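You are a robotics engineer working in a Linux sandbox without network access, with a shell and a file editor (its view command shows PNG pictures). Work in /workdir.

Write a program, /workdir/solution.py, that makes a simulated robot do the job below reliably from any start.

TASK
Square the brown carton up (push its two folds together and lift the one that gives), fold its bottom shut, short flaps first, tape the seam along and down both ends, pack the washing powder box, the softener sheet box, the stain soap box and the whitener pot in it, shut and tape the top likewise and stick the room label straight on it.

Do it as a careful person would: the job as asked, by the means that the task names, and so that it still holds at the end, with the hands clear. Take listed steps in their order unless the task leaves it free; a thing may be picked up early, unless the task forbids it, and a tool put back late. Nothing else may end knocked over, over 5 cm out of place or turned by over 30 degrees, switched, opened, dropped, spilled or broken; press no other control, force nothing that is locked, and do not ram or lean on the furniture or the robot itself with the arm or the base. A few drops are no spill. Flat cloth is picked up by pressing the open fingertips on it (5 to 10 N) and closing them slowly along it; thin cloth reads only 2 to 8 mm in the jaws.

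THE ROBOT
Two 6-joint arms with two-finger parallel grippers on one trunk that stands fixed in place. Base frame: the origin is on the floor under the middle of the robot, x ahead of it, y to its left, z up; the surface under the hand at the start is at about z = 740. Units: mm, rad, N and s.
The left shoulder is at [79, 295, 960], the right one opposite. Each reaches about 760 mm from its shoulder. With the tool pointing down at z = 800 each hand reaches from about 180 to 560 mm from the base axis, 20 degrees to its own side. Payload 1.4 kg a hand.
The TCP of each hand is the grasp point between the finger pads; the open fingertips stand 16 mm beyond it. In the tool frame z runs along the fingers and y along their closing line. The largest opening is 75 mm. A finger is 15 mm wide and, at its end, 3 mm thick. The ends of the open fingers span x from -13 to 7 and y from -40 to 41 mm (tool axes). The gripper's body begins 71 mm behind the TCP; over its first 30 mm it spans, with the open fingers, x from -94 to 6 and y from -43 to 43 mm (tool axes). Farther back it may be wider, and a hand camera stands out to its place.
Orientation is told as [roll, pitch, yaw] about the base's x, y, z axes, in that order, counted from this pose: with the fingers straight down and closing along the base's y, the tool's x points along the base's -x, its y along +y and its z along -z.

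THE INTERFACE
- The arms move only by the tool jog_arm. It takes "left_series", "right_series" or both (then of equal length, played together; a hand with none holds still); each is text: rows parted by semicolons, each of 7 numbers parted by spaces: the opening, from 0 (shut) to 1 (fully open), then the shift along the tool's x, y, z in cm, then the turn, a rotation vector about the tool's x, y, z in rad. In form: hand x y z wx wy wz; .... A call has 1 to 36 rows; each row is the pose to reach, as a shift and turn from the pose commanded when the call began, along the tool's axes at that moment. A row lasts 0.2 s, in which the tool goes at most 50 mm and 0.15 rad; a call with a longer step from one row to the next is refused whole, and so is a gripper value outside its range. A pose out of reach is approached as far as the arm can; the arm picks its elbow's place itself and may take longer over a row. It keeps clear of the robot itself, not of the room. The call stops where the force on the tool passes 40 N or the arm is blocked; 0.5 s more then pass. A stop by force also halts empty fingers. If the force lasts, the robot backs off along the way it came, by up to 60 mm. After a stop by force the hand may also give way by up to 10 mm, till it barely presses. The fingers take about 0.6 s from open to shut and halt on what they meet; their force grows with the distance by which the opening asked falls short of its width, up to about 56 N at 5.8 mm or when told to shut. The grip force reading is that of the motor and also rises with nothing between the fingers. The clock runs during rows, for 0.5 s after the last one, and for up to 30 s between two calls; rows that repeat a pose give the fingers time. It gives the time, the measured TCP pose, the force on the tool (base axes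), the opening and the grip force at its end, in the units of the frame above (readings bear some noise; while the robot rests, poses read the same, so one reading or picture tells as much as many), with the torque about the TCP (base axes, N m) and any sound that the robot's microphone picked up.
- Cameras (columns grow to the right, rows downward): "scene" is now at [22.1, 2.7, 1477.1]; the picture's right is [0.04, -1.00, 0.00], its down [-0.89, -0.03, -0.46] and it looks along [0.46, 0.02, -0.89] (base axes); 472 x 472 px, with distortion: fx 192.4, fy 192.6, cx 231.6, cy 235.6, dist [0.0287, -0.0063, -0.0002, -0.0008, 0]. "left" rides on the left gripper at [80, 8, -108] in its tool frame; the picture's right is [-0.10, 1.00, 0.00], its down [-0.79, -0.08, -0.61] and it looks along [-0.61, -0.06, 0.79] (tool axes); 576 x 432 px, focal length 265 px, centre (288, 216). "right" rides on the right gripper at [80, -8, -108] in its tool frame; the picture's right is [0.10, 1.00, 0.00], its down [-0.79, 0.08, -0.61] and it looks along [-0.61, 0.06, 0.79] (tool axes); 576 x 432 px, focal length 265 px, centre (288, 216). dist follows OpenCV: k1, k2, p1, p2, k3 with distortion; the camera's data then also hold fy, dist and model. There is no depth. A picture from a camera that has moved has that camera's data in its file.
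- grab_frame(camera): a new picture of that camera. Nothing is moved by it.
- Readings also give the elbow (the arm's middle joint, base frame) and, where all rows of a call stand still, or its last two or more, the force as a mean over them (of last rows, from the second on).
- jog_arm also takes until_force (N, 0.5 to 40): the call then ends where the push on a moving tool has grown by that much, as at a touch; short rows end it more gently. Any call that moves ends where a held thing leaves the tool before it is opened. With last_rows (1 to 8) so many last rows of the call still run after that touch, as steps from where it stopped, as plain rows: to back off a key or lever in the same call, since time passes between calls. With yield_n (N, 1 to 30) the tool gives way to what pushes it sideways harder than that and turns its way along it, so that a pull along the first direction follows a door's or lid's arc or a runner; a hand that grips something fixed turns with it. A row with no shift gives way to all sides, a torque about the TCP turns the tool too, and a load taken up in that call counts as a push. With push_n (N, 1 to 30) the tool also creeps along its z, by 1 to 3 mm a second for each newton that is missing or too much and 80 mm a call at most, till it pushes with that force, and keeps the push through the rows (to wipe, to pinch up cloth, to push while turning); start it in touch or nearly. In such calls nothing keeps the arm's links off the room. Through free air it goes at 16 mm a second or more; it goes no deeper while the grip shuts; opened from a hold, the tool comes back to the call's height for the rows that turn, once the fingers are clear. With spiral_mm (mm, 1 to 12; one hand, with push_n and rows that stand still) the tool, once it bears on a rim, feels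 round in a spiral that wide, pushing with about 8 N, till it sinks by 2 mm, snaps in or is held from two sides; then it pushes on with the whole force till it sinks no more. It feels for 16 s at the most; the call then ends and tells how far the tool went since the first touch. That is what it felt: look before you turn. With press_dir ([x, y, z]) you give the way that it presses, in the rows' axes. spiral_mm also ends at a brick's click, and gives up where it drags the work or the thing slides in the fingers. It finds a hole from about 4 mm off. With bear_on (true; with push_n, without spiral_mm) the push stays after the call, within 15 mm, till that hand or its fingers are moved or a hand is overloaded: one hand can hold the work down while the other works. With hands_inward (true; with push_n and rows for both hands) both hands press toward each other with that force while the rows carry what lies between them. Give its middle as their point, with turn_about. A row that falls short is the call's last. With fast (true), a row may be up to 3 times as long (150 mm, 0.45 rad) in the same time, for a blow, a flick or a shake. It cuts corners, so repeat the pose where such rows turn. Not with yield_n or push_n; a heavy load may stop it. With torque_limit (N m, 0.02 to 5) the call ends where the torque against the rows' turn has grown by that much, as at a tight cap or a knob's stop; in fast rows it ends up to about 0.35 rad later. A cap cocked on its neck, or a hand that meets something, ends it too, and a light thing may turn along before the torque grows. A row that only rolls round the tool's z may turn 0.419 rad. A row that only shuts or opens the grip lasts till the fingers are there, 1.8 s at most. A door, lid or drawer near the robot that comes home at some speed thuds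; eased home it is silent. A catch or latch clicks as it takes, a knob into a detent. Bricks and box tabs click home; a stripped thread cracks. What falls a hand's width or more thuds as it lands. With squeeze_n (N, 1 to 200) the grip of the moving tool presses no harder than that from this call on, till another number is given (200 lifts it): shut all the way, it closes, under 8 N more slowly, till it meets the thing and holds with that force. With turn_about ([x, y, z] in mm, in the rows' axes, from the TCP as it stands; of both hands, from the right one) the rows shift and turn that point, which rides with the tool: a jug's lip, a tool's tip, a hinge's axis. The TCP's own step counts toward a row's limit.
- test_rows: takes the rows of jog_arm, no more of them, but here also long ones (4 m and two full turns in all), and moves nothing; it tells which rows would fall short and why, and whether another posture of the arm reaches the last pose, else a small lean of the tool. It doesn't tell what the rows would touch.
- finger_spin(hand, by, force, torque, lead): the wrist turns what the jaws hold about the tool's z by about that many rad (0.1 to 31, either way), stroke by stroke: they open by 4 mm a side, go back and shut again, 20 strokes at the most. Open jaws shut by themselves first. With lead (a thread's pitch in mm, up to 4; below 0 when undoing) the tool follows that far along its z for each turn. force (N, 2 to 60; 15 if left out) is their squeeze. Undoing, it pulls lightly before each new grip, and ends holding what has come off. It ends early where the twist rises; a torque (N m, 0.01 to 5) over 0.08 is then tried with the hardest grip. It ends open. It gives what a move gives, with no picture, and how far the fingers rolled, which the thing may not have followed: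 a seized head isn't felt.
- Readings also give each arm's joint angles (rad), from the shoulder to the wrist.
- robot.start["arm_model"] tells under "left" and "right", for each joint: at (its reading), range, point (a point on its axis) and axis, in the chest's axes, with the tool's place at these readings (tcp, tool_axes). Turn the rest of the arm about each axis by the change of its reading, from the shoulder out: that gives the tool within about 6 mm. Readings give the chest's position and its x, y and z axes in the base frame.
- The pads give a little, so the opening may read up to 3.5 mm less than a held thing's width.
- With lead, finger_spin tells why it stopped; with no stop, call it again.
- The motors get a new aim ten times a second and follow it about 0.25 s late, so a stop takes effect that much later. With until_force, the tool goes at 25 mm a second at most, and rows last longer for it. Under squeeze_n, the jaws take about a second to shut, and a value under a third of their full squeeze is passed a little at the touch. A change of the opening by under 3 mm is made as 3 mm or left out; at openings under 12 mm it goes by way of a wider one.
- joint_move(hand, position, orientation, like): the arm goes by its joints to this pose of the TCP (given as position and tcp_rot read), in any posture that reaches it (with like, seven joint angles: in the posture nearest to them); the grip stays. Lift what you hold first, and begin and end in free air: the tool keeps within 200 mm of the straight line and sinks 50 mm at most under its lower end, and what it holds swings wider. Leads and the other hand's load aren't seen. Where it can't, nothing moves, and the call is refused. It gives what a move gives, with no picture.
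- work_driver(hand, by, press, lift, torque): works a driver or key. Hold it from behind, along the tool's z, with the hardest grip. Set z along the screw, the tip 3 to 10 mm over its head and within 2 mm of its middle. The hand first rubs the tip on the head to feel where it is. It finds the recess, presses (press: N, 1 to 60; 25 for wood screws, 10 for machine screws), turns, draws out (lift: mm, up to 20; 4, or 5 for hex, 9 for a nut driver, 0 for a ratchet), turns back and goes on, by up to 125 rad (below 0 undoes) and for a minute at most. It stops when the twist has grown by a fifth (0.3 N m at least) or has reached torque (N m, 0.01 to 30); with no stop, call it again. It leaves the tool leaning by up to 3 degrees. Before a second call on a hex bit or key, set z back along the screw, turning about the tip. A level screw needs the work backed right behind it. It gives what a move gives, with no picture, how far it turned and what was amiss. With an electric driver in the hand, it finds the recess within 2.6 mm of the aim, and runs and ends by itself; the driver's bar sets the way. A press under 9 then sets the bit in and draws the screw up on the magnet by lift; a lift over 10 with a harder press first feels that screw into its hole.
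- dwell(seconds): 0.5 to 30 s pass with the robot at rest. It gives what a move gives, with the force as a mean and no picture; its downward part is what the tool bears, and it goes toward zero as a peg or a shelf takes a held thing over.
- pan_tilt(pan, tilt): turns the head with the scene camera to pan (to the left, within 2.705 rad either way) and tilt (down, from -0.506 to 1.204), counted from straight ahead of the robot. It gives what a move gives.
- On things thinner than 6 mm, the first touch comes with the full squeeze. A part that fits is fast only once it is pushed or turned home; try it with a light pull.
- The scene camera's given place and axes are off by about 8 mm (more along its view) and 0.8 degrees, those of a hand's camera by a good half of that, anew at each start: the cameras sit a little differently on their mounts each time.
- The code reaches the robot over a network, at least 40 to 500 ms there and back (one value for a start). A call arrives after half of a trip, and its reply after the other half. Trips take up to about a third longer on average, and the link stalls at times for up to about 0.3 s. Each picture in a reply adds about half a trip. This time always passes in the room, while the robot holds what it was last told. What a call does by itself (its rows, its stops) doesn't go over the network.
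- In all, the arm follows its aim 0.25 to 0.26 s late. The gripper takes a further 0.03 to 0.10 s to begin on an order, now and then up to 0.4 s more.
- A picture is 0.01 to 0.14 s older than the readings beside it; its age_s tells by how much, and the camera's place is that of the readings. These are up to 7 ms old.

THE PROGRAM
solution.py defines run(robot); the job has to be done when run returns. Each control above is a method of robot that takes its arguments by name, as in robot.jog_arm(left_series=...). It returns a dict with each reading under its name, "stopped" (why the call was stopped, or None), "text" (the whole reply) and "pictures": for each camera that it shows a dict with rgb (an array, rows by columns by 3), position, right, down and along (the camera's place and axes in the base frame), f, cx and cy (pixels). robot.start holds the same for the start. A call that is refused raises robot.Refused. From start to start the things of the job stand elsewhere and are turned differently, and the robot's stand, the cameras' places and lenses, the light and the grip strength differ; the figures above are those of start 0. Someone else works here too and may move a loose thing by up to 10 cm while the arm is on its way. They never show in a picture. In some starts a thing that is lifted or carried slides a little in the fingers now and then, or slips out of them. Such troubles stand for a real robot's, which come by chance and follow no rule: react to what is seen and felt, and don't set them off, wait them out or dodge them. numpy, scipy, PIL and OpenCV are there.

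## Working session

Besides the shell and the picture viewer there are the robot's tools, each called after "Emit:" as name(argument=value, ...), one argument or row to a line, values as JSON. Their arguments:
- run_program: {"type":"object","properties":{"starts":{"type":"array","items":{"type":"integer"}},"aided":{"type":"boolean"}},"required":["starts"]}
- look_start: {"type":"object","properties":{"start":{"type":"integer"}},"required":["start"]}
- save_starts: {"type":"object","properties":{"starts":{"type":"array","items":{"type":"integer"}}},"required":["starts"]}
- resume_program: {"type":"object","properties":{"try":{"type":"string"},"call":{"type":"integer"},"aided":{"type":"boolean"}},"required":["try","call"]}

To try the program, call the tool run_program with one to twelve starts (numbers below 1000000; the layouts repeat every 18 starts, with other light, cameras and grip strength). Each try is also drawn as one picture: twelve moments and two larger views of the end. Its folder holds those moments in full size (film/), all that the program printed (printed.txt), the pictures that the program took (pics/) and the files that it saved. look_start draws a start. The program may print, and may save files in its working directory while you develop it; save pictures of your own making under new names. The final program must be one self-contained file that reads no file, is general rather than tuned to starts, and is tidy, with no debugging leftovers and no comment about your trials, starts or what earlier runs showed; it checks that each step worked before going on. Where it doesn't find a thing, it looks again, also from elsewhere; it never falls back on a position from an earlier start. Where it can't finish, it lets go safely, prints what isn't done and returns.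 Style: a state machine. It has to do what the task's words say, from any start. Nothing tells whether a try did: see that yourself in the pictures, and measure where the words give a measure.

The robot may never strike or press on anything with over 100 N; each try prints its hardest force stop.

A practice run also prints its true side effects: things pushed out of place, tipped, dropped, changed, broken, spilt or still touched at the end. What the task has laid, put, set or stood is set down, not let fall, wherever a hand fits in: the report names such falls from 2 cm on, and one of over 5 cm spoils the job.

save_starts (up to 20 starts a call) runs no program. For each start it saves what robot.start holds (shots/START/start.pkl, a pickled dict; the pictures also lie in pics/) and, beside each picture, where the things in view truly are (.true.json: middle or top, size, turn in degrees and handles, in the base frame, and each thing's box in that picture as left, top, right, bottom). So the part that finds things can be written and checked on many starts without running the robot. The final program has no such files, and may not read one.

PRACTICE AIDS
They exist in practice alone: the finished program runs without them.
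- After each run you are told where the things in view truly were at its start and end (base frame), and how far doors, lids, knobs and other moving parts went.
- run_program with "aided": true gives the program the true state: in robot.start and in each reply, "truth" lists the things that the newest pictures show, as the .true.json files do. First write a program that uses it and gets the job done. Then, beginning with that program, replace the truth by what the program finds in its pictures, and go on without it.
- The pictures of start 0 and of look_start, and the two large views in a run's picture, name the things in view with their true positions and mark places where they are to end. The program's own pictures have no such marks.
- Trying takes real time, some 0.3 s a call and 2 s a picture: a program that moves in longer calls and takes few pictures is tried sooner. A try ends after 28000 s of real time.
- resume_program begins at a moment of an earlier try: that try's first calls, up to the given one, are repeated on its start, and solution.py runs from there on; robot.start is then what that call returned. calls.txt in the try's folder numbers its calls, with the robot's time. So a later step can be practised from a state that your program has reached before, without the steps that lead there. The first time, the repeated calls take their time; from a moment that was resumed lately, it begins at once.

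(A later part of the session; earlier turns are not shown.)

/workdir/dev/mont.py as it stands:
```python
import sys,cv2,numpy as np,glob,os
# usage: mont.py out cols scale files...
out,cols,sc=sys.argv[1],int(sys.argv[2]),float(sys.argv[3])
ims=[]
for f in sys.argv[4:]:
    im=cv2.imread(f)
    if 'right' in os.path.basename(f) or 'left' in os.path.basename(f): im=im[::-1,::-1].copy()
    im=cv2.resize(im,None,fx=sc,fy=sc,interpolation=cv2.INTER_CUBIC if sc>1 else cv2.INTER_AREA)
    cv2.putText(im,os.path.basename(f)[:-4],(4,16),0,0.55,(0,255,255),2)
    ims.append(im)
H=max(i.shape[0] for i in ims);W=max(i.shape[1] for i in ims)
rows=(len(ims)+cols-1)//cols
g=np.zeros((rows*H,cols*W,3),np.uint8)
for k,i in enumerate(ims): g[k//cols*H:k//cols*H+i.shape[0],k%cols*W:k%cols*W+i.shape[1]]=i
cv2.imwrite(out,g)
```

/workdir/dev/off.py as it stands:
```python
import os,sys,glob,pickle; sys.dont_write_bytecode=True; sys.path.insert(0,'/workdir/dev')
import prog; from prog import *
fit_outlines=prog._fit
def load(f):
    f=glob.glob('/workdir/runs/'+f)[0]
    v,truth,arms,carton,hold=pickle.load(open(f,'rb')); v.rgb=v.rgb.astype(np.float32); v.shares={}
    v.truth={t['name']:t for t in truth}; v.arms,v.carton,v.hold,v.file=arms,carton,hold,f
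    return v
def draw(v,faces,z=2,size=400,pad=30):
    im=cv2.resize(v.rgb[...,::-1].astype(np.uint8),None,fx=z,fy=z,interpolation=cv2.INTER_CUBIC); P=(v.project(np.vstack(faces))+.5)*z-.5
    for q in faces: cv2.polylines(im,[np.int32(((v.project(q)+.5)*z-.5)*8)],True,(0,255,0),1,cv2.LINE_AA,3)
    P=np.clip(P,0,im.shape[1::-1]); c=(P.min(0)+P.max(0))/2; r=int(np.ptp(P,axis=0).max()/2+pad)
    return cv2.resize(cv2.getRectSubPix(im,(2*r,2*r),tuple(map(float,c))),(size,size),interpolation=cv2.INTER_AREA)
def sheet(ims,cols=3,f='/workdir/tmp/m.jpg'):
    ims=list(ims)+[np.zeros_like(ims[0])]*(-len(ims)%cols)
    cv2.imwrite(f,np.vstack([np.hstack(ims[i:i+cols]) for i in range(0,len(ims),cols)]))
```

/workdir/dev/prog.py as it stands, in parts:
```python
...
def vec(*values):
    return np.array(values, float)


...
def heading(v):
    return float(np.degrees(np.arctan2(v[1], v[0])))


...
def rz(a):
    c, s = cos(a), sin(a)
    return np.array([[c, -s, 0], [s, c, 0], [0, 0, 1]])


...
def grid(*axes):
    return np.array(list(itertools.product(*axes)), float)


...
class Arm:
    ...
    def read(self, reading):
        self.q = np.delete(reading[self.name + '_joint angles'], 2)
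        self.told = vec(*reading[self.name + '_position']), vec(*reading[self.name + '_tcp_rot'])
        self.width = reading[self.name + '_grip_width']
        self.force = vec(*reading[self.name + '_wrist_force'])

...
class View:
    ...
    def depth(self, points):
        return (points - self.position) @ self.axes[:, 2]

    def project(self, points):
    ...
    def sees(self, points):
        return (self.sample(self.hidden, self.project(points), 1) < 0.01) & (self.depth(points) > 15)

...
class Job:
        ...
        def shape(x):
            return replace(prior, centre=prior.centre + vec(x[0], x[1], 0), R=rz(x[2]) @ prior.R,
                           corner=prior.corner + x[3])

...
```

View /workdir/runs/088_start4/film.png

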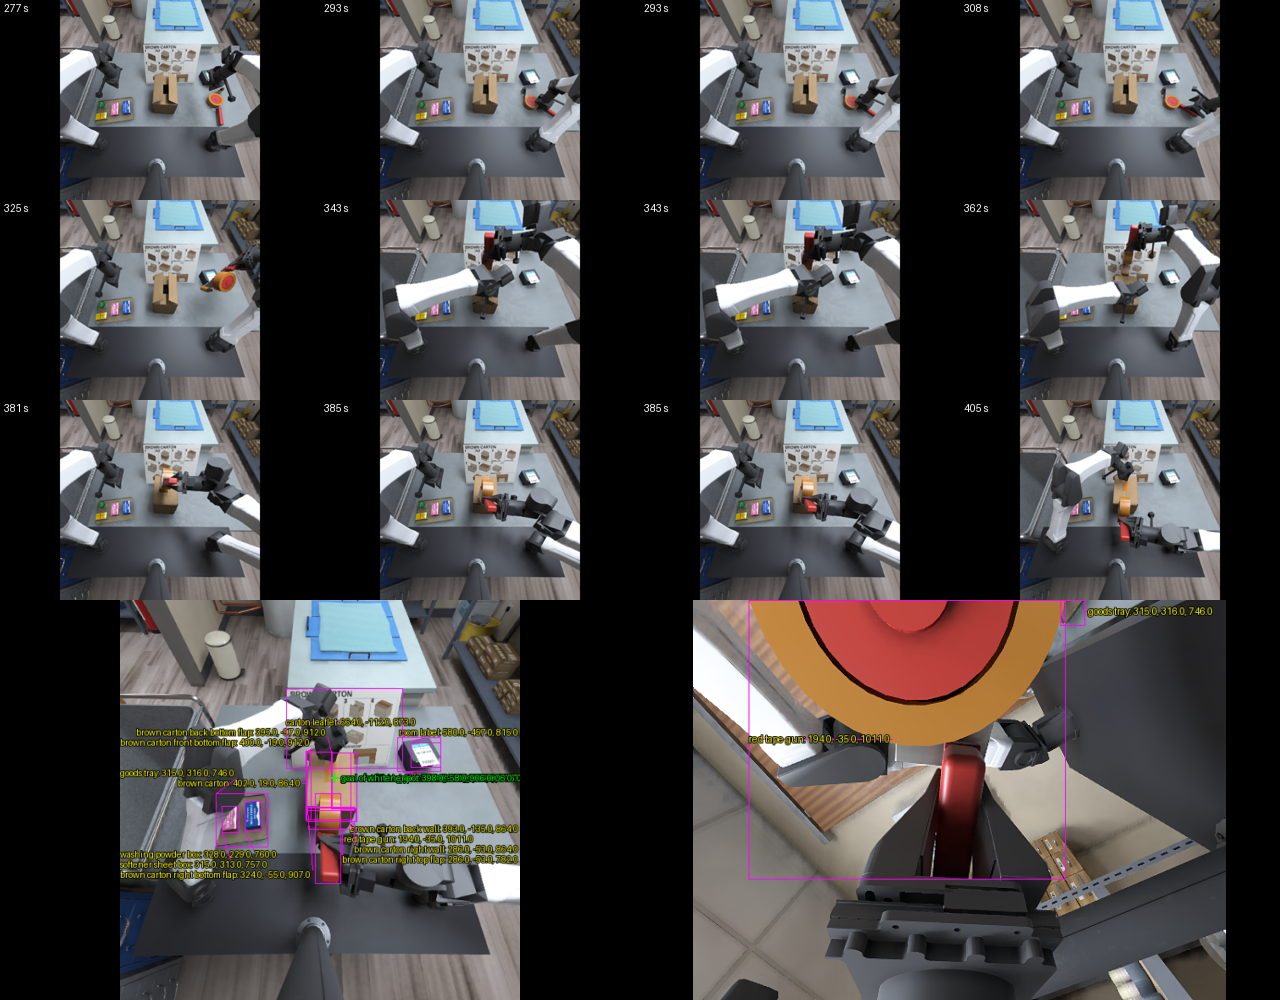

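```bash
cd /workdir && cat > tmp/g1.py <<'EOF'
exec(open('/workdir/dev/off.py').read())
ims=[]
for f in ('087_start4/view_146*','087_start4/view_157*','086_start9/view_146*'):
    try: v=load(f)
    except Exception as e: print(e); continue
    t=v.truth['red tape gun']; print(t)
    c,h=vec(*t['centre']),vec(*t['handles'][0]); yaw=heading(c-h)-np.degrees(np.arctan2(17.5,93))
    # rectified view at gun mid level
    xs,ys=np.meshgrid(np.arange(40,200,.3),np.arange(70,-90,-.3)); P=c+np.c_[xs.ravel(),ys.ravel(),np.full(xs.size,0.)]@rz(yaw).T
    px=v.project(P).reshape(*xs.shape,2).astype(np.float32); im=cv2.remap(v.rgb[...,::-1].astype(np.uint8),px[...,0],px[...,1],cv2.INTER_CUBIC)
    cv2.circle(im,(int((141.5-40)/.3),int((70+50.5)/.3)),40,(0,255,0),1); ims.append(im)
sheet(ims,len(ims))
EOF
python tmp/g1.py
```

```text
{'name': 'red tape gun', 'centre': [348.0, -452.0, 769.0], 'size': [307.0, 125.0, 58.0], 'yaw': -9.0, 'tilt': 0, 'foot_top_z': [740.0, 798.0], 'handles': [[253.0, -454.0, 769.0]]}
{'name': 'red tape gun', 'centre': [350.0, -450.0, 769.0], 'size': [307.0, 125.0, 58.0], 'yaw': 48.0, 'tilt': 0, 'foot_top_z': [740.0, 798.0], 'handles': [[300.0, -531.0, 769.0]]}
list index out of range
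```

View /workdir/tmp/m.jpg

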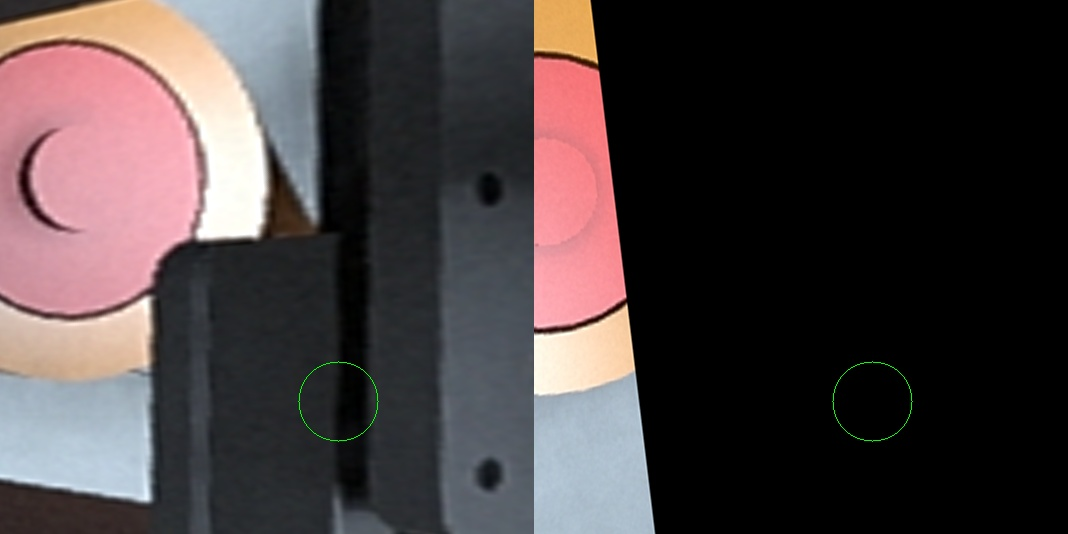

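```bash
cd /workdir && cat > tmp/g2.py <<'EOF'
exec(open('/workdir/dev/off.py').read())
res=[]
for f in glob.glob('/workdir/runs/08*/view_*_right.pkl')+glob.glob('/workdir/runs/08*/view_*_left.pkl'):
    try: v=load(f[len('/workdir/runs/'):])
    except Exception: continue
    t=v.truth.get('red tape gun')
    if not t or t['tilt']>3: continue
    c=vec(*t['centre']); R=rz(t['yaw']); P=c+grid((120,160),(-60,0),[0])@R.T
    if v.sees(P).all(): res.append((v.depth(P).mean(),f,v,c,R))
res.sort(key=lambda r:r[0]); ims=[]
for d,f,v,c,R in res[:3]:
    print(d,f,(v.position-c)@R)
    xs,ys=np.meshgrid(np.arange(40,200,.4),np.arange(70,-90,-.4)); P=c+np.c_[xs.ravel(),ys.ravel(),np.full(xs.size,20.)]@R.T
    px=v.project(P).reshape(*xs.shape,2).astype(np.float32); im=cv2.remap(v.rgb[...,::-1].astype(np.uint8),px[...,0],px[...,1],cv2.INTER_CUBIC)
    cv2.circle(im,(int((141.5-40)/.4),int((70+50.5)/.4)),30,(0,255,0),1); ims.append(im)
sheet(ims,len(ims))
EOF
python tmp/g2.py; ls tmp | head -80
```

```text
a.png
b.png
c.png
c_12_009_left.png
c_12_011_left.png
c_12_013_left.png
c_12_015_left.png
c_12_017_left.png
c_12_019_left.png
c_12_022_left.png
c_12_024_left.png
c_12_026_left.png
c_12_028_left.png
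c_12_030_left.png
c_12_032_left.png
c_12_035_left.png
c_12_037_left.png
c_12_039_left.png
c_12_041_left.png
c_12_043_left.png
c_12_045_left.png
c_12_049_right.png
c_12_051_right.png
c_12_053_right.png
c_12_055_right.png
c_12_057_right.png
c_12_059_right.png
c_12_062_right.png
c_12_064_right.png
c_12_066_right.png
c_12_068_right.png
c_12_070_right.png
c_12_072_right.png
c_12_075_right.png
c_12_077_right.png
c_12_079_right.png
c_12_081_right.png
c_12_083_right.png
c_12_085_right.png
c_15_009_left.png
c_15_011_left.png
c_15_013_left.png
c_15_015_left.png
c_15_017_left.png
c_15_019_left.png
c_15_022_left.png
c_15_024_left.png
c_15_026_left.png
c_15_028_left.png
c_15_030_left.png
c_15_032_left.png
c_15_035_left.png
c_15_037_left.png
c_15_039_left.png
c_15_041_left.png
c_15_043_left.png
c_15_045_left.png
c_15_049_right.png
c_15_051_right.png
c_15_053_right.png
c_15_055_right.png
c_15_057_right.png
c_15_059_right.png
c_15_062_right.png
c_15_064_right.png
c_15_066_right.png
c_15_068_right.png
c_15_070_right.png
c_15_072_right.png
c_15_075_right.png
c_15_077_right.png
c_15_079_right.png
c_15_081_right.png
c_15_083_right.png
c_15_085_right.png
c_4_009_left.png
c_4_011_left.png
c_4_013_left.png
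c_4_015_left.png
c_4_017_left.pngTraceback (most recent call last):
  File "/workdir/tmp/g2.py", line 16, in <module>
    sheet(ims,len(ims))
    ~~~~~^^^^^^^^^^^^^^
  File "<string>", line 15, in sheet
IndexError: list index out of range
```

View /workdir/tmp/m.jpg

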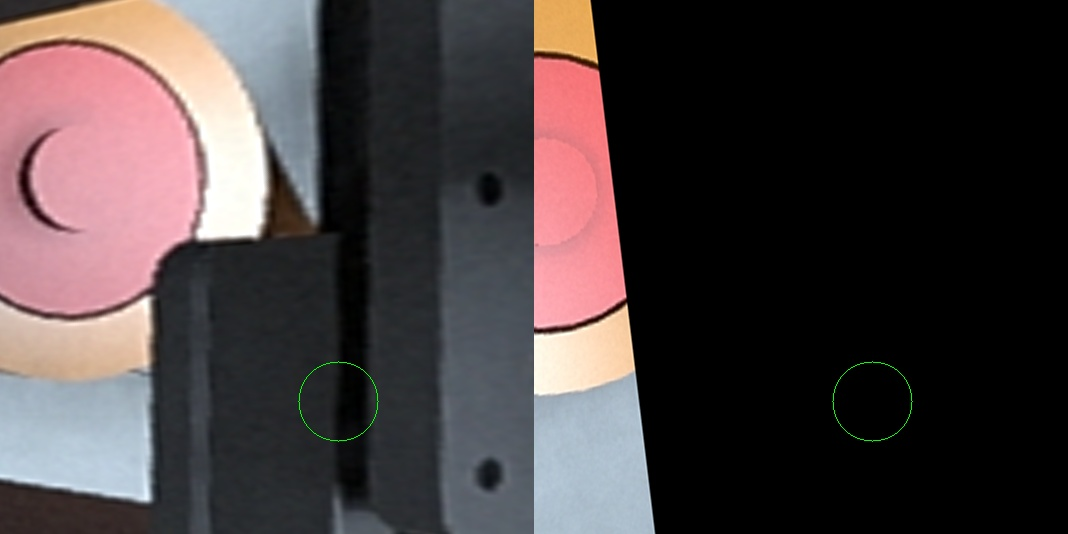

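```bash
cd /workdir && cat dev/gun.py | head -40; python - <<'EOF'
import glob,json
res=[]
for f in glob.glob('/workdir/shots/*/pics/*right*.true.json'):
    for t in json.load(open(f))['things']:
        if t['name']=='red tape gun': res.append((f,t.get('box'),t['centre']))
for r in res: print(r)
EOF
ls tmp | grep -v '^c_' | tr '\n' ' '
```

```text
from st import *
ROLL=V(141.5,-50.5,0); 
def grip(gam,ug=-85,flip=1,deep=8):
    """tool pose in gun frame"""
    g=np.radians(gam); z=V(np.sin(g),0,-np.cos(g)); x=flip*V(-np.cos(g),0,-np.sin(g))
    return V(ug,-17,0)+deep*z,frame(z,x)
def gunR(psi,beta):
    b=np.radians(beta); u=V(np.cos(b),0,-np.sin(b)); v=V(np.sin(b),0,np.cos(b))
    return rz(psi)@np.column_stack([u,v,np.cross(u,v)])
def hand(roller,Rg,G): return roller+Rg@(G[0]-ROLL),Rg@G[1]
def tpath(H):
    return [(150,H-40,85),(122,H-50,85),(122,H+5,85),(90,H+12,75),(30,H+12,70),(-40,H+12,50),(-110,H+12,35),(-122,H-30,35),(-122,H-75,35),(-122,H-75,60)]
if __name__=='__main__':
  for cx in (360,420):
    for flip in (1,-1):
      print('cx',cx,'flip',flip,' psi 15..-75')
      for gam in (-30,-15,0,15,30,45):
        G=grip(gam,flip=flip); o=[]
        for psi in range(15,-76,-15):
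            o.append('/'.join('%5.2f'%margin('right',[hand(V(cx,-20,z)+rz(psi)@V(s,0,0),gunR(psi,be),G) for s,z,be in tpath(H)]) for H in (911,836)))
        print('%4d'%gam,'  '.join(o))
def gunpose(b,dry=None):
    if DRY and dry: return V(*dry[:2],769),dry[2]
    t=b.T('red tape gun'); print('   gun',t['centre'],t['yaw'],t['tilt']); return V(*t['centre']),t['yaw']
def swing(b,c,yaw,by):
    P0=c+rz(yaw)@V(50,0,0); sg=np.sign(by)
    def w(a,gap,z,**k):
        p=P0+rz(yaw+a)@V(-135,-17+sg*(22+gap),0); p[2]=z
        return dict(k,right=(*tip(p,ori(0,0,60 if sg>0 else -80)),.02))
    b.path([w(0,20,930),w(0,20,762)],hold=1)
    b.path([w(a,0,762,n=2) for a in np.linspace(0,by,7)],hold=2)
    b.path([w(by,25,762,n=2),w(by,25,900)])
GUNPTS=np.array([(u,v,w) for w in (-29,29) for u,v in [(35.5+54*np.cos(a),8.5+54*np.sin(a)) for a in np.arange(12)*np.pi/6]+[(141.5+12*np.cos(a),-50.5+12*np.sin(a)) for a in np.arange(8)*np.pi/4]+[(130,-25)]]+[(u,v,w) for u in (-153,-93,-33) for v in (-29,-5) for w in (-19,19)])
def gunof(pose,G):
    Rg=pose[1]@G[1].T; return pose[0]-Rg@G[0],Rg
def gunpts(pose,G):
    c,Rg=gunof(pose,G); return c+GUNPTS@Rg.T
def gload(P,G,f=(0,0,0),W=5.8,dq=0):
    """command that holds the gun at hand pose P while its roller pushes with f"""
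    q=ik('right',*P[:2])[0]; com=G[1].T@(V(20,0,0)-G[0]); ro=G[1].T@(ROLL-G[0])
('/workdir/shots/6/pics/000_right.true.json', [0, 35, 142, 262], [399.0, -333.0, 769.0])
('/workdir/shots/12/pics/000_right.true.json', [0, 32, 106, 216], [341.0, -372.0, 769.0])
('/workdir/shots/1/pics/000_right.true.json', [0, 175, 78, 300], [457.0, -474.0, 769.0])
a.png b.png c.png cal.pkl cal1.py cal2.py cal3.py cal4.py cal5.py cal6.py colr.py f2.py flip.py fr.py g1.py g2.py g3.py g4.py kin.py lay.py m.jpg m.png m2.png ob.py pe.py pre.py r.py s.py s057.py s1.py s2.py s3.py s4.py s5.py s6.py scenes0.png scenes1.png t.py t1.py t2.py t3.py top.py 
```

```bash
cd /workdir && python - <<'EOF'
import cv2,numpy as np
a=[cv2.imread(f'shots/{n}/pics/000_right.png')[0:300,0:200] for n in (6,12)]
s=cv2.imread('shots/6/pics/000_scene.png')
import json
b=[t['box'] for t in json.load(open('shots/6/pics/000_scene.true.json'))['things'] if t['name']=='red tape gun'][0]; print(b)
s=cv2.resize(s[b[1]-10:b[1]+65,b[0]-5:b[0]+45],(400,600),interpolation=cv2.INTER_CUBIC)
cv2.imwrite('tmp/m.jpg',np.hstack([cv2.resize(x,None,fx=2,fy=2,interpolation=cv2.INTER_CUBIC) for x in a]+[s]))
EOF
```

```text
[313, 254, 371, 347]
```

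View /workdir/tmp/m.jpg

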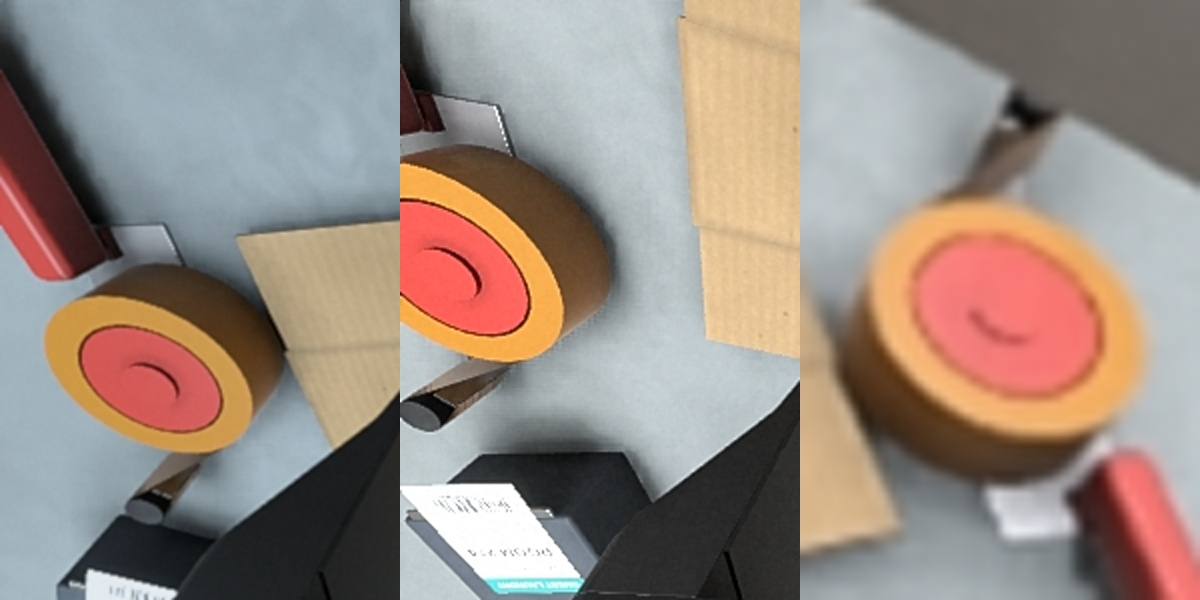

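```bash
cd /workdir && grep -l snap runs/*/log.txt; for r in 087_start4; do grep -n -B4 -A2 "snap" runs/$r/log.txt | cut -c1-135; done
```

```text
runs/087_start4/log.txt
runs/088_start4/log.txt
48-184 tape_seam:1433 G[121,1,-34] b87 w22 f[-8,-1,3] true[125,-3,-32] rot[1,-3,0] l[328,-47,915] e[0,-1,-1] r1 w38 F17 F(401,16,864) R
49-  # 185 ['heard: rip']
50-185 tape_seam:1433 G[122,1,-18] b86 w22 f[-8,-1,2] true[126,0,-16] rot[5,-2,0] l[328,-47,915] e[0,-1,-2] r1 w38 F16 F(401,16,864) R(
51-186 tape_seam:1433 G[122,1,-7] b85 w22 f[-8,-1,2] true[125,-2,-6] rot[4,-2,0] l[328,-47,915] e[0,-1,-2] r1 w38 F17 F(401,16,864) R(2
52:  # 187 ['heard: rip, snap, rip']
53-187 tape_seam:1433 G[99,4,12] b87 w22 f[1,0,-1] true[92,2,10] rot[-1,-1,-2] l[335,-48,914] e[6,-2,-3] r1 w38 F18 F(410,18,864) R(295
54-188 tape_seam:1433 G[115,-3,13] b81 w22 f[1,0,-1] true[107,-3,11] rot[2,-1,-2] l[334,-47,913] e[5,-1,-3] r1 w38 F18 F(410,18,864) R(
--
79-207 tape_seam:1442 l[459,-54,911] e[-15,6,-8] r4 w1 F17 F(410,19,864) R(295,-55,864) y178 t90 bBf=90 fBf=90 lw=89 rBf=91
80-  # 208 ['heard: rip']
81-208 tape_seam:1447 G[-88,-1,15] b45 w22 f[-3,-2,-5] true[-90,-1,11] rot[2,0,-1] F(410,19,864) R(295,-55,864) y178 t90 bBf=90 fBf=90 
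82-209 tape_seam:1447 G[-124,-22,-30] b49 w22 f[-2,-2,-1] true[-127,-27,-38] rot[1,-1,-1] F(410,19,864) R(295,-55,864) y178 t90 bBf=90 
83:  # 210 ['heard: snap']
84-210 tape_seam:1447 G[-113,-2,-19] b47 w22 f[2,1,1] true[-117,-6,-27] rot[2,-1,-1] F(411,19,864) R(296,-54,864) y178 t90 bBf=90 fBf=9
85-211 tape_seam:1447 G[-110,15,8] b43 w22 f[0,-1,1] true[-114,11,0] rot[1,0,0] F(411,19,864) R(296,-54,864) y178 t90 bBf=90 fBf=90 lw=
--
94-  # 218 ['heard: rip']
95-218 tape_seam:1449 G[-112,0,-45] b35 w22 f[7,0,0] true[-116,-1,-54] rot[1,0,-1] l[454,-56,910] e[-20,3,-10] r5 w1 F20 F(411,18,864) 
96-219 tape_seam:1449 G[-112,0,-57] b35 w22 f[8,1,0] true[-115,-1,-64] rot[1,0,-1] l[454,-56,910] e[-20,3,-10] r5 w1 F20 F(411,18,864) 
97-220 tape_seam:1450 G[-109,3,-56] b42 w22 f[7,0,-1] true[-117,-1,-66] rot[1,0,-2] l[454,-56,909] e[-21,3,-10] r5 w1 F20 F(411,18,864)
98:  # 221 ['heard: snap']
99-221 tape_seam:1450 G[-108,5,-55] b48 w22 f[6,-1,0] true[-117,1,-66] rot[1,-1,-2] l[454,-56,909] e[-21,3,-10] r5 w1 F19 F(411,18,864)
100-222 tape_seam:1450 G[-108,13,-48] b54 w22 f[6,-2,1] true[-122,9,-59] rot[1,-1,-3] l[454,-56,909] e[-21,3,-10] r5 w1 F21 F(411,18,86
```

```bash
cd /workdir && grep -l "snap" runs/*/*.txt | head; for f in $(grep -l "snap" runs/0[0-7]*/printed.txt runs/0[0-7]*/log*.txt 2>/dev/null | tail -3); do echo $f; grep -B7 -A1 "snap" $f | cut -c1-200 | tail -22; done
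```

```text
runs/068_start0/printed.txt
runs/071_start0/printed.txt
runs/072_start0/printed.txt
runs/073_start0/printed.txt
runs/087_start4/log.txt
runs/088_start4/log.txt
runs/071_start0/printed.txt
250 (-128, 0, -10, 35) [-123.8    3.2  -13.4] 37 [1.4 3.2 0.1]    250  C[405.0, 34.0, 864.0] y177.0 t90 bBf=90.3 fBf=90.3 ftf=-3.6 rBf=90 rw=87.4
251 (-126, 0, -15, 35) [-115.6   -3.5  -10.3] 36 [-0.1  3.   0.2]    251  C[410.0, 29.0, 864.0] y178.0 t90 bBf=90.3 fBf=90.3 ftf=-4.3 rBf=90 rw=87.4
252 (-126, 0, -25, 35) [-112.8   -2.9  -15.1] 35 [-4.2 -0.3  0.2]    252  C[412.0, 28.0, 864.0] y178.0 t90 bBf=90.3 fBf=90.3 ftf=-4.3 rBf=90 rw=87.4
253 (-126, 0, -38, 35) [-111.7   -2.   -34.3] 34 [-5.3 -1.5  1.2]    253  C[413.0, 27.0, 864.0] y178.0 t90 bBf=90.3 fBf=90.3 ftf=-4.3 rBf=90 rw=87.4
254 (-126, 0, -50, 35) [-110.7   -1.9  -47.3] 34 [-4.2 -1.9  0.2]    254  C[413.0, 27.0, 864.0] y178.0 t90 bBf=90.3 fBf=90.3 ftf=-4.3 rBf=90 rw=87.4
255 (-126, 0, -62, 35) [-110.9    0.2  -62.1] 35 [-5.7 -1.5  0.7]    255  C[414.0, 26.0, 864.0] y179.0 t90 bBf=90.3 fBf=90.3 ftf=-4.3 rBf=90 rw=87.4
256 (-126, 0, -62, 45) [-92.9  -6.7 -66.2] 42 [ -4.1   3.  -10.5]    256  C[430.0, 23.0, 864.0] y-178.0 t90 bBf=90.3 fBf=90.3 ftf=-2.7 rBf=90 rw=87.4
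  # 257 ['heard: snap']
257 (-126, 0, -62, 55) [-90.9  -3.  -64.5] 51 [-8.  -3.7 -9.1]    257  C[434.0, 25.0, 864.0] y-178.0 t90 bBf=90.3 fBf=90.3 rBf=90 rw=87.4
runs/072_start0/printed.txt
253 (-126, 0, -35, 35) [-77.9  -4.8 -50.1] 33 [ -6.9   2.5 -10. ]    253  C[449.0, 30.0, 864.0] y177.0 t90 bBf=90.3 fBf=90.3 rBf=90.2 rw=87.4
  # 254 ['heard: rip']
254 (-126, 0, -10, 35) [-78.6   2.5 -12.5] 33 [-6.   3.3 -9.7]    254  C[449.0, 30.0, 864.0] y177.0 t90 bBf=90.3 fBf=90.3 rBf=90.2 rw=87.4
255 (-140, 0, -10, 40) [-108.8    3.8  -32.1] 40 [ 0.2  0.9 -9.6]    255  C[449.0, 30.0, 864.0] y177.0 t90 bBf=90.3 fBf=90.3 rBf=90.2 rw=87.4
256 (-140, 0, 40, 55) [-124.4   12.1   35.6] 54 [-2.7 -1.5 -9. ]    256  C[449.0, 30.0, 864.0] y177.0 t90 bBf=90.3 fBf=90.3 rBf=90.2 rw=87.4
257 (-80, 0, 40, 70) [-73.6  -4.5  32.8] 70 [ -4.4  -2.  -10.6]    257  C[449.0, 30.0, 864.0] y177.0 t90 bBf=90.3 fBf=90.3 rBf=90.2 rw=87.4
261 (-40, 0, 40, 85) [-38.4  -0.8  36.8] 84 [ -6.4  -1.2 -11. ]    261  C[426.0, 42.0, 864.0] y178.0 t90 bBf=90.3 fBf=90.3 lw=87.4 rBf=90.2
  # 262 ['heard: snap']
262 (-10, 0, 40, 100) [-10.7   1.8  37.4] 98 [ -9.8  -1.2 -12. ]    262  C[426.0, 42.0, 864.0] y178.0 t90 bBf=90.3 fBf=90.3 lw=87.4 rBf=90.2
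--
  # 270 ['heard: rip']
270 (-75, 0, 12, 112) [-79.9  -1.4  11.5] 113 [10.1 -1.6  8.1]    270  C[425.0, 43.0, 864.0] y178.0 t90 bBf=90.3 fBf=90.3 lw=87.4 rBf=90.1
271 (-75, 0, 12, 124) [-78.4  -0.9  12.1] 122 [-9.1  1.9 -2.6]    271  C[426.0, 42.0, 864.0] y178.0 t90 bBf=90.3 fBf=90.3 lw=87.4 rBf=90.1
  # 272 ['heard: rip']
272 (-50, 0, 12, 124) [-56.5   0.4  11.9] 124 [-13.4   2.4  -4.7]    272  C[426.0, 42.0, 864.0] y178.0 t90 bBf=90.3 fBf=90.3 lw=87.4 rBf=90.1
  # 273 ['heard: rip']
273 (-75, 0, 12, 124) [-85.3  -5.7  10.8] 127 [12.5 -1.6  6.7]    273  C[425.0, 43.0, 865.0] y178.0 t90 bBf=90.3 fBf=90.3 lw=87.4 rBf=90.1
  # 274 ['heard: snap']
274 (-100, 0, 12, 124) [-93.4  -5.2   4.7] 125 [11.5 -3.   6.6]    274  C[428.0, 43.0, 864.0] y178.0 t90 bBf=90.3 fBf=90.3 lw=87.4 rBf=90.1
runs/073_start0/printed.txt
  # 278 ['heard: snap']
280  r p [ 318.2 -525.2  771. ] err [1.8 3.8 9.7] rerr [ 1.  -1.  -0.3] F [-1.7  3.1  3.7] w 21.8 55.9
```

```bash
cd /workdir && sed -n 40,96p runs/087_start4/log.txt | sed -E 's/ tape_seam:[0-9]+//; s/ (l\[|F\().*//' | grep -v '^[0-9]*$' | tr '\n' '|' | sed 's/|  # [0-9]* / /g' | tr '|' '\n' | cut -c1-110; python - <<'EOF'
import cv2,numpy as np
ims=[cv2.imread('/workdir/runs/088_start4/film/'+f) for f in ('09_385s.png','11_405s.png')]
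print(ims[0].shape)
h=ims[0].shape[0]; k=h/472
cv2.imwrite('/workdir/tmp/m.jpg',np.hstack([cv2.resize(i[int(150*k):int(300*k),int(190*k):int(310*k)],(480,600),interpolation=cv2.INTER_CUBIC) for i in ims]))
EOF
```

```text
178 G[140,-7,-27] b81 w22 f[0,1,0] true[131,-9,-25] rot[3,-2,-2]
179 G[141,-6,-53] b86 w22 f[0,1,0] true[133,-10,-51] rot[0,-2,-2]
180 G[136,-2,-48] b87 w22 f[0,1,-1] true[128,-6,-45] rot[1,-3,-2]
181 G[131,0,-68] b88 w22 f[-4,0,1] true[128,-6,-66] rot[1,-2,-1] ['heard: rip']
182 G[124,4,-50] b88 w22 f[-8,0,2] true[127,-1,-48] rot[1,-3,0]
183 G[122,3,-48] b88 w22 f[-8,-1,3] true[127,-2,-47] rot[1,-3,1] ['heard: rip']
184 G[121,1,-34] b87 w22 f[-8,-1,3] true[125,-3,-32] rot[1,-3,0] ['heard: rip']
185 G[122,1,-18] b86 w22 f[-8,-1,2] true[126,0,-16] rot[5,-2,0]
186 G[122,1,-7] b85 w22 f[-8,-1,2] true[125,-2,-6] rot[4,-2,0] ['heard: rip, snap, rip']
187 G[99,4,12] b87 w22 f[1,0,-1] true[92,2,10] rot[-1,-1,-2]
188 G[115,-3,13] b81 w22 f[1,0,-1] true[107,-3,11] rot[2,-1,-2]
189 G[116,-1,14] b78 w22 f[0,0,1] true[109,0,11] rot[2,0,-2]
190 G[102,-2,13] b76 w22 f[0,0,-1] true[94,-1,11] rot[3,0,-2] ['heard: rip']
191 G[101,-3,12] b77 w22 f[0,0,-7] true[94,0,10] rot[3,0,-2]
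192 G[97,-1,12] b74 w22 f[0,0,-8] true[92,0,10] rot[2,0,-1] ['heard: rip']
193 G[74,0,12] b73 w22 f[-1,0,-7] true[67,1,10] rot[3,0,-2] ['heard: rip']
194 G[51,-1,13] b73 w22 f[-1,0,-7] true[45,2,10] rot[3,0,-1] ['heard: rip']
197 G[17,1,13] b69 w22 f[0,0,-8] true[12,3,11] rot[1,0,-1] ['heard: rip']
198 G[2,0,14] b63 w22 f[0,0,-7] true[-2,2,11] rot[2,0,-1]
199 G[-22,0,13] b58 w22 f[-1,0,-7] true[-26,2,10] rot[1,0,-1] ['heard: rip']
200 G[-49,1,14] b53 w22 f[0,-1,-7] true[-52,5,10] rot[3,0,-1]
201 G[-72,2,15] b48 w22 f[-1,-2,-6] true[-73,6,11] rot[2,0,0] ['taken']
   fit sight_gun:1394 [ 0.9  5.8 -4.2] 30 / 69 ['heard: rip']
208 G[-88,-1,15] b45 w22 f[-3,-2,-5] true[-90,-1,11] rot[2,0,-1]
209 G[-124,-22,-30] b49 w22 f[-2,-2,-1] true[-127,-27,-38] rot[1,-1,-1] ['heard: snap']
210 G[-113,-2,-19] b47 w22 f[2,1,1] true[-117,-6,-27] rot[2,-1,-1]
211 G[-110,15,8] b43 w22 f[0,-1,1] true[-114,11,0] rot[1,0,0]
212 G[-120,9,13] b41 w22 f[-2,-2,3] true[-123,6,6] rot[2,-1,-1]
213 G[-124,-4,-14] b39 w22 f[-1,-1,3] true[-125,-7,-20] rot[1,0,0]
214 G[-114,-4,-5] b37 w22 f[1,0,2] true[-116,-7,-12] rot[1,0,0] ['heard: rip']
215 G[-111,-3,-7] b35 w22 f[4,-2,3] true[-116,-4,-15] rot[1,0,-1] ['heard: rip']
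216 G[-111,0,-18] b35 w22 f[5,-1,2] true[-115,-1,-26] rot[0,0,-1]
217 G[-112,1,-32] b35 w22 f[6,0,1] true[-115,0,-40] rot[1,0,-1] ['heard: rip']
218 G[-112,0,-45] b35 w22 f[7,0,0] true[-116,-1,-54] rot[1,0,-1]
219 G[-112,0,-57] b35 w22 f[8,1,0] true[-115,-1,-64] rot[1,0,-1]
(400, 640, 3)
```

View /workdir/tmp/m.jpg

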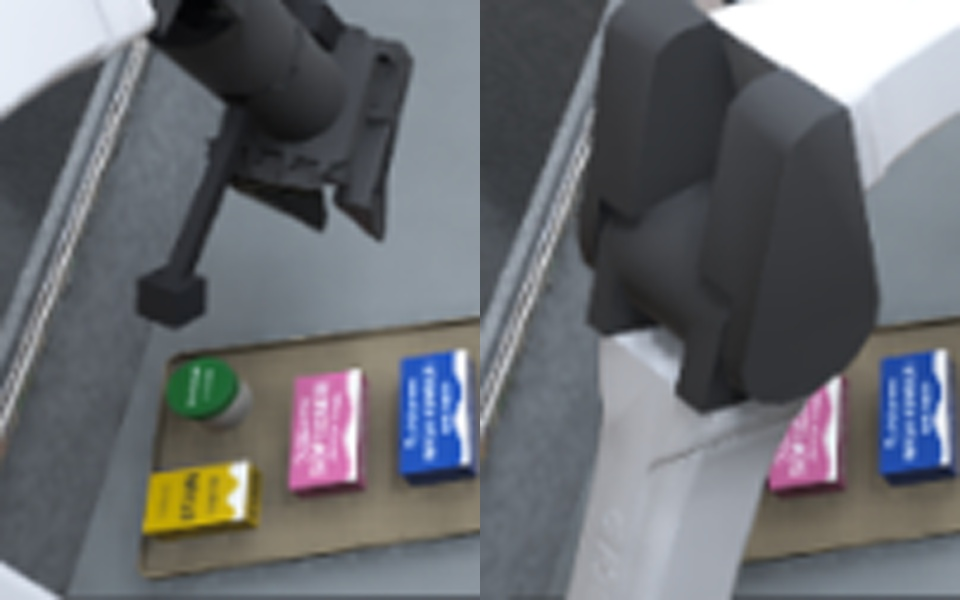

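```bash
cd /workdir && python - <<'EOF'
import cv2,numpy as np
ims=[cv2.imread('/workdir/runs/088_start4/film/'+f) for f in ('08_381s.png','09_385s.png','11_405s.png')]
cv2.imwrite('/workdir/tmp/m.jpg',np.hstack([cv2.resize(i[130:290,280:380],(400,640),interpolation=cv2.INTER_CUBIC) for i in ims]))
EOF
```

```text
(no output)
```

View /workdir/tmp/m.jpg

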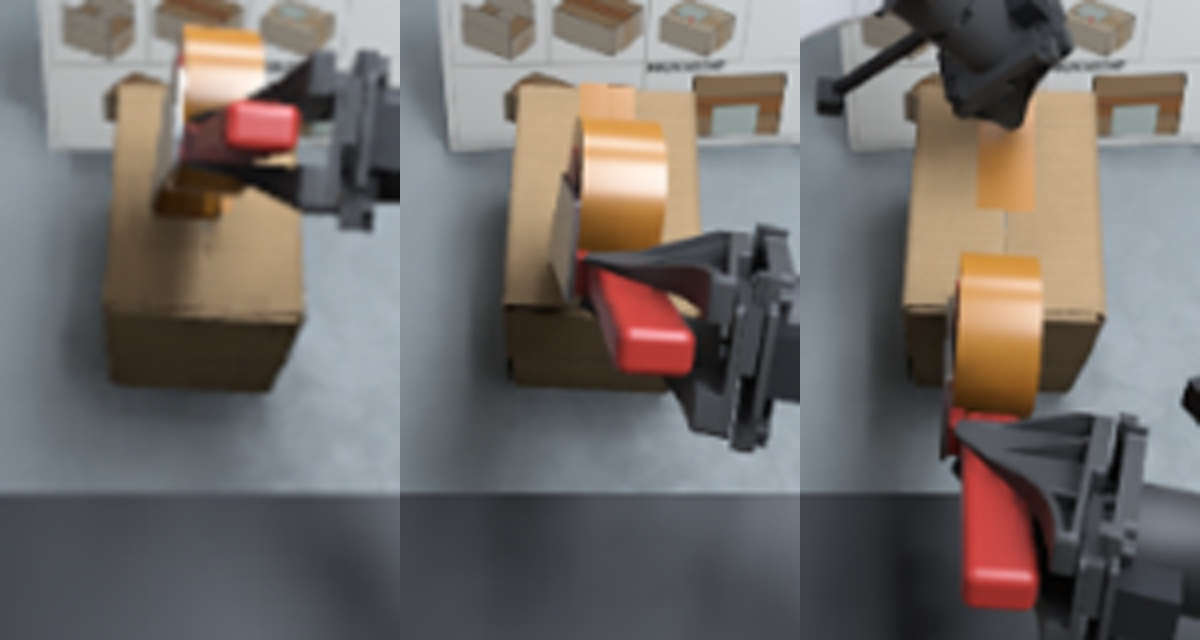

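```bash
cd /workdir && for r in 068 071 072; do echo $r; grep -E "^[0-9]+ \(|heard" runs/${r}_start0/printed.txt | sed -E 's/ +[0-9]+  C\[([0-9]+)\.0.*/ C\1/' | tr '\n' '|' | sed -E "s/  # [0-9]+ \['heard: ([a-z, ]+)'\]\|/\1: /g" | tr '|' '\n' | cut -c1-100 | head -42; done
```

```text
068
207 (150, -20, 50, 72) [164.7  -6.3  78.4] 66 [-3.8 -1.3 -5.2] C432
208 (150, 0, 20, 78) [144.6  -4.   13.8] 77 [-6.9 -1.5 -6.9] C432
209 (150, 0, -20, 85) [124.2 -13.7 -31. ] 84 [ 4.8  0.4 -0.5] C432
210 (145, 0, -50, 85) [125.7 -13.1 -65.8] 86 [ 5.5 -0.4 -0.2] C432
211 (145, 0, -50, 85) [ 118.   -31.1 -140.2] 89 [ 2.3  0.9 -2.3] C432
212 (145, 0, -50, 85) [ 107.8  -27.7 -161.9] 92 [-12.   -1.4  -3.6] C432
213 (133, 0, -50, 85) [ 107.7  -30.6 -161.6] 93 [19.3  0.   1.7] C432
214 (126, 0, -50, 85) [ 111.    -1.7 -121.5] 92 [-4.3 -3.3 -9.4] C423
215 (126, 0, -50, 85) [  96.   -15.5 -117.8] 94 [21.9  2.7 -7.9] C409
rip: 216 (126, 0, -35, 85) [102.   -1.6 -36.4] 90 [ 8.4  0.2 -8.8] C409
217 (126, 0, -20, 85) [101.2 -12.8 -27.7] 86 [23.7  1.7 -0.3] C409
rip: 218 (126, 0, -5, 82) [103.3 -14.6 -57.8] 87 [ 7.7 -1.6 -3.2] C409
219 (123, 0, 8, 80) [101.8 -15.1 -93.6] 91 [ 1.1 -2.6 -6.5] C409
220 (112, 0, 12, 76) [102.6  -5.7 -75. ] 88 [ 8.6 -1.2 -8.3] C409
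snap, rip: 221 (95, 0, 12, 74) [-25.4 -10.3  10.9] 95 [3.  0.3 0.1] C409
snap, rip: 222 (70, 0, 12, 72) [-21.    6.1  10.8] 88 [6.9 0.2 5. ] C409
rip: 223 (45, 0, 12, 72) [30.3  1.5 10.4] 76 [6.8 0.1 4.3] C409
071
246 (-112, 0, 12, 38) [-115.4   -0.3    8.8] 40 [1.7 0.5 4.6] C403
247 (-122, 0, 12, 35) [-129.2  -14.3  -19.9] 40 [ 2.3 -0.3 -0.2] C405
248 (-130, 0, 10, 35) [-128.6   -2.9  -16.1] 38 [ 1.4 -1.3 -3.4] C405
249 (-132, 0, 0, 35) [-126.2    9.6   -0.2] 37 [ 0.6 -0.7  0.5] C405
250 (-128, 0, -10, 35) [-123.8    3.2  -13.4] 37 [1.4 3.2 0.1] C405
251 (-126, 0, -15, 35) [-115.6   -3.5  -10.3] 36 [-0.1  3.   0.2] C410
252 (-126, 0, -25, 35) [-112.8   -2.9  -15.1] 35 [-4.2 -0.3  0.2] C412
253 (-126, 0, -38, 35) [-111.7   -2.   -34.3] 34 [-5.3 -1.5  1.2] C413
254 (-126, 0, -50, 35) [-110.7   -1.9  -47.3] 34 [-4.2 -1.9  0.2] C413
255 (-126, 0, -62, 35) [-110.9    0.2  -62.1] 35 [-5.7 -1.5  0.7] C414
256 (-126, 0, -62, 45) [-92.9  -6.7 -66.2] 42 [ -4.1   3.  -10.5] C430
snap: 257 (-126, 0, -62, 55) [-90.9  -3.  -64.5] 51 [-8.  -3.7 -9.1] C434
258 (-150, 0, -50, 55) [-145.7   10.4  -70.9] 55 [ 1.   1.3 -9.6] C434
259 (-160, 0, 0, 60) [-156.4   10.9    2.5] 59 [-2.2 -1.4 -7.8] C434
260 (-160, 0, 50, 65) [-159.1    2.8   50.8] 64 [-1.9 -0.6 -8.7] C434
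261 (-160, -50, 70, 65) [-160.9  -51.9   65.2] 66 [-1.2  1.1 -9.2] C434
072
245 (-105, 0, 12, 38) [-104.5   -1.6   10.9] 40 [0.7 0.1 8. ] C403
246 (-114, 0, 12, 35) [-134.   -34.5  -49.9] 41 [-0.7 -0.4 -2.6] C404
247 (-120, 0, 10, 35) [-127.1  -26.3  -61.2] 42 [-3.9 -3.6 -7.5] C404
rip: 248 (-126, 0, -10, 35) [-106.    23.9  -26.2] 38 [-6.8 -3.3 -6.5] C420
249 (-126, 0, -15, 35) [-90.3  19.7   4.5] 35 [-6.7  1.7 -6.1] C433
250 (-126, 0, -30, 35) [-84.5  10.9  -3.1] 33 [-7.2  6.   1.1] C437
rip: 251 (-126, 0, -45, 35) [-77.5  -7.5 -37.2] 32 [-7.4  0.   0.2] C449
rip: 252 (-126, 0, -60, 35) [-79.3  -3.5 -56.5] 33 [-9.3 -1.5  1.4] C449
253 (-126, 0, -35, 35) [-77.9  -4.8 -50.1] 33 [ -6.9   2.5 -10. ] C449
rip: 254 (-126, 0, -10, 35) [-78.6   2.5 -12.5] 33 [-6.   3.3 -9.7] C449
255 (-140, 0, -10, 40) [-108.8    3.8  -32.1] 40 [ 0.2  0.9 -9.6] C449
256 (-140, 0, 40, 55) [-124.4   12.1   35.6] 54 [-2.7 -1.5 -9. ] C449
257 (-80, 0, 40, 70) [-73.6  -4.5  32.8] 70 [ -4.4  -2.  -10.6] C449
261 (-40, 0, 40, 85) [-38.4  -0.8  36.8] 84 [ -6.4  -1.2 -11. ] C426
snap: 262 (-10, 0, 40, 100) [-10.7   1.8  37.4] 98 [ -9.8  -1.2 -12. ] C426
263 (0, 0, 25, 100) [-12.9  -2.7  30.2] 100 [-7.8 -0.1 -8.3] C426
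rip: 264 (0, 0, 12, 100) [-6.7 -4.9 11.7] 101 [4.1 0.1 6.3] C426
265 (-25, 0, 12, 100) [-6.7  3.  10.8] 99 [10.3 -0.7  8. ] C426
rip: 266 (-50, 0, 12, 100) [-40.8  -5.   11.2] 98 [ 8.6 -0.7  8.3] C426
267 (-50, 0, 12, 112) [-40.7   7.7  11.6] 107 [-7.9 -0.7 -1.1] C426
268 (-25, 0, 12, 112) [-39.3   0.7  10.1] 110 [-10.3   1.4  -4. ] C426
rip: 269 (-50, 0, 12, 112) [-57.8   1.5  10.5] 112 [11.4 -1.4  7.3] C426
rip: 270 (-75, 0, 12, 112) [-79.9  -1.4  11.5] 113 [10.1 -1.6  8.1] C425
271 (-75, 0, 12, 124) [-78.4  -0.9  12.1] 122 [-9.1  1.9 -2.6] C426
rip: 272 (-50, 0, 12, 124) [-56.5   0.4  11.9] 124 [-13.4   2.4  -4.7] C426
rip: 273 (-75, 0, 12, 124) [-85.3  -5.7  10.8] 127 [12.5 -1.6  6.7] C425
snap: 274 (-100, 0, 12, 124) [-93.4  -5.2   4.7] 125 [11.5 -3.   6.6] C428
275 (-100, 0, 12, 135) [-89.8   0.3   9.6] 129 [-11.9   1.6   2. ] C428
276 (-100, 0, 50, 125) [-95.6  -1.   37.7] 124 [ 2.5 -1.3 -5.2] C428
```

```bash
cd /workdir && for r in 069 070; do echo $r; grep -E "^[0-9]+ \(|heard" runs/${r}_start0/printed.txt | sed -E 's/ +[0-9]+  C\[([0-9]+)\.0.*/ C\1/' | tr '\n' '|' | sed -E "s/  # [0-9]+ \['heard: ([a-z, ]+)'\]\|/\1: /g" | tr '|' '\n' | cut -c1-100 | tail -32; done; python dev/mont.py tmp/m.jpg 2 1 runs/071_start0/film/11* runs/072_start0/film/11*
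```

```text
069
rip: 232 (15, 0, 12, 68) [13.2  8.4 10.8] 69 [5.3 0.9 4.5] C403
rip: 233 (0, 0, 12, 62) [-5.8  1.2 10.8] 64 [4.2 1.  4.8] C403
rip: 234 (-25, 0, 12, 55) [-28.3   2.9   9.9] 57 [2.8 0.4 6.4] C403
rip: 235 (-50, 0, 12, 50) [-55.5   1.6   9.2] 52 [3.4 1.2 5.6] C403
rip: 236 (-75, 0, 12, 45) [-77.    1.7   9.5] 48 [2.3 1.5 5.4] C403
rip: 239 (-100, 0, 12, 45) [-94.9  -0.   10.3] 46 [4.5 1.1 2.8] C403
240 (-112, 0, 12, 45) [-110.7   -0.9   10. ] 46 [3.4 1.4 2.7] C403
241 (-122, 0, 8, 45) [-112.1   -7.8   10.5] 45 [2.3 3.  2. ] C403
242 (-126, 0, -3, 45) [-110.1   -6.1   10.5] 43 [0.6 0.3 1.2] C403
245 (-126, 0, -18, 45) [-100.5    8.5   12. ] 41 [-0.8 -0.5  2. ] C403
246 (-126, 0, -33, 45) [-88.5  20.8  11.6] 38 [-0.4  1.8  5.2] C403
249 (-126, 0, -48, 45) [-85.3  21.9  12.7] 36 [-1.4  1.1  5.9] C403
250 (-126, 0, -60, 45) [-84.7  17.6  13.5] 35 [-1.6  1.3  6.3] C403
070
243 (-115, 0, 12, 50) [-145.4  -16.4  -28.6] 55 [-2.6 -0.7 -5.5] C403
244 (-128, 0, 12, 50) [-153.8   -6.8  -27. ] 54 [ 0.9 -4.8 -8.3] C403
245 (-134, 0, 5, 50) [-149.9    3.6   -5.6] 52 [ 0.7 -4.9 -9.1] C403
246 (-132, 0, -8, 50) [-137.9    5.3   -1.3] 52 [-2.3  1.8 -1.7] C403
249 (-129, 0, -20, 50) [-130.8    2.7  -14.7] 52 [-0.2  4.4  0.6] C403
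250 (-126, 0, -33, 50) [-114.2    1.   -21.8] 50 [-0.7  3.5  0.2] C414
253 (-126, 0, -45, 50) [-110.    -3.3  -39. ] 49 [0.5 4.  0.1] C416
254 (-126, 0, -55, 50) [-111.3    1.2  -49.5] 50 [-0.9  1.1  0.3] C417
257 (-126, 0, -55, 60) [-94.1   2.3 -53.6] 56 [-4.3 -2.8 -9. ] C445
258 (-126, 0, -55, 70) [-88.3   1.4 -55.6] 65 [-5.1 -1.6 -8.2] C457
261 (-126, 0, -55, 80) [-86.5   1.2 -62.9] 74 [-5.6 -1.8 -8.7] C478
```

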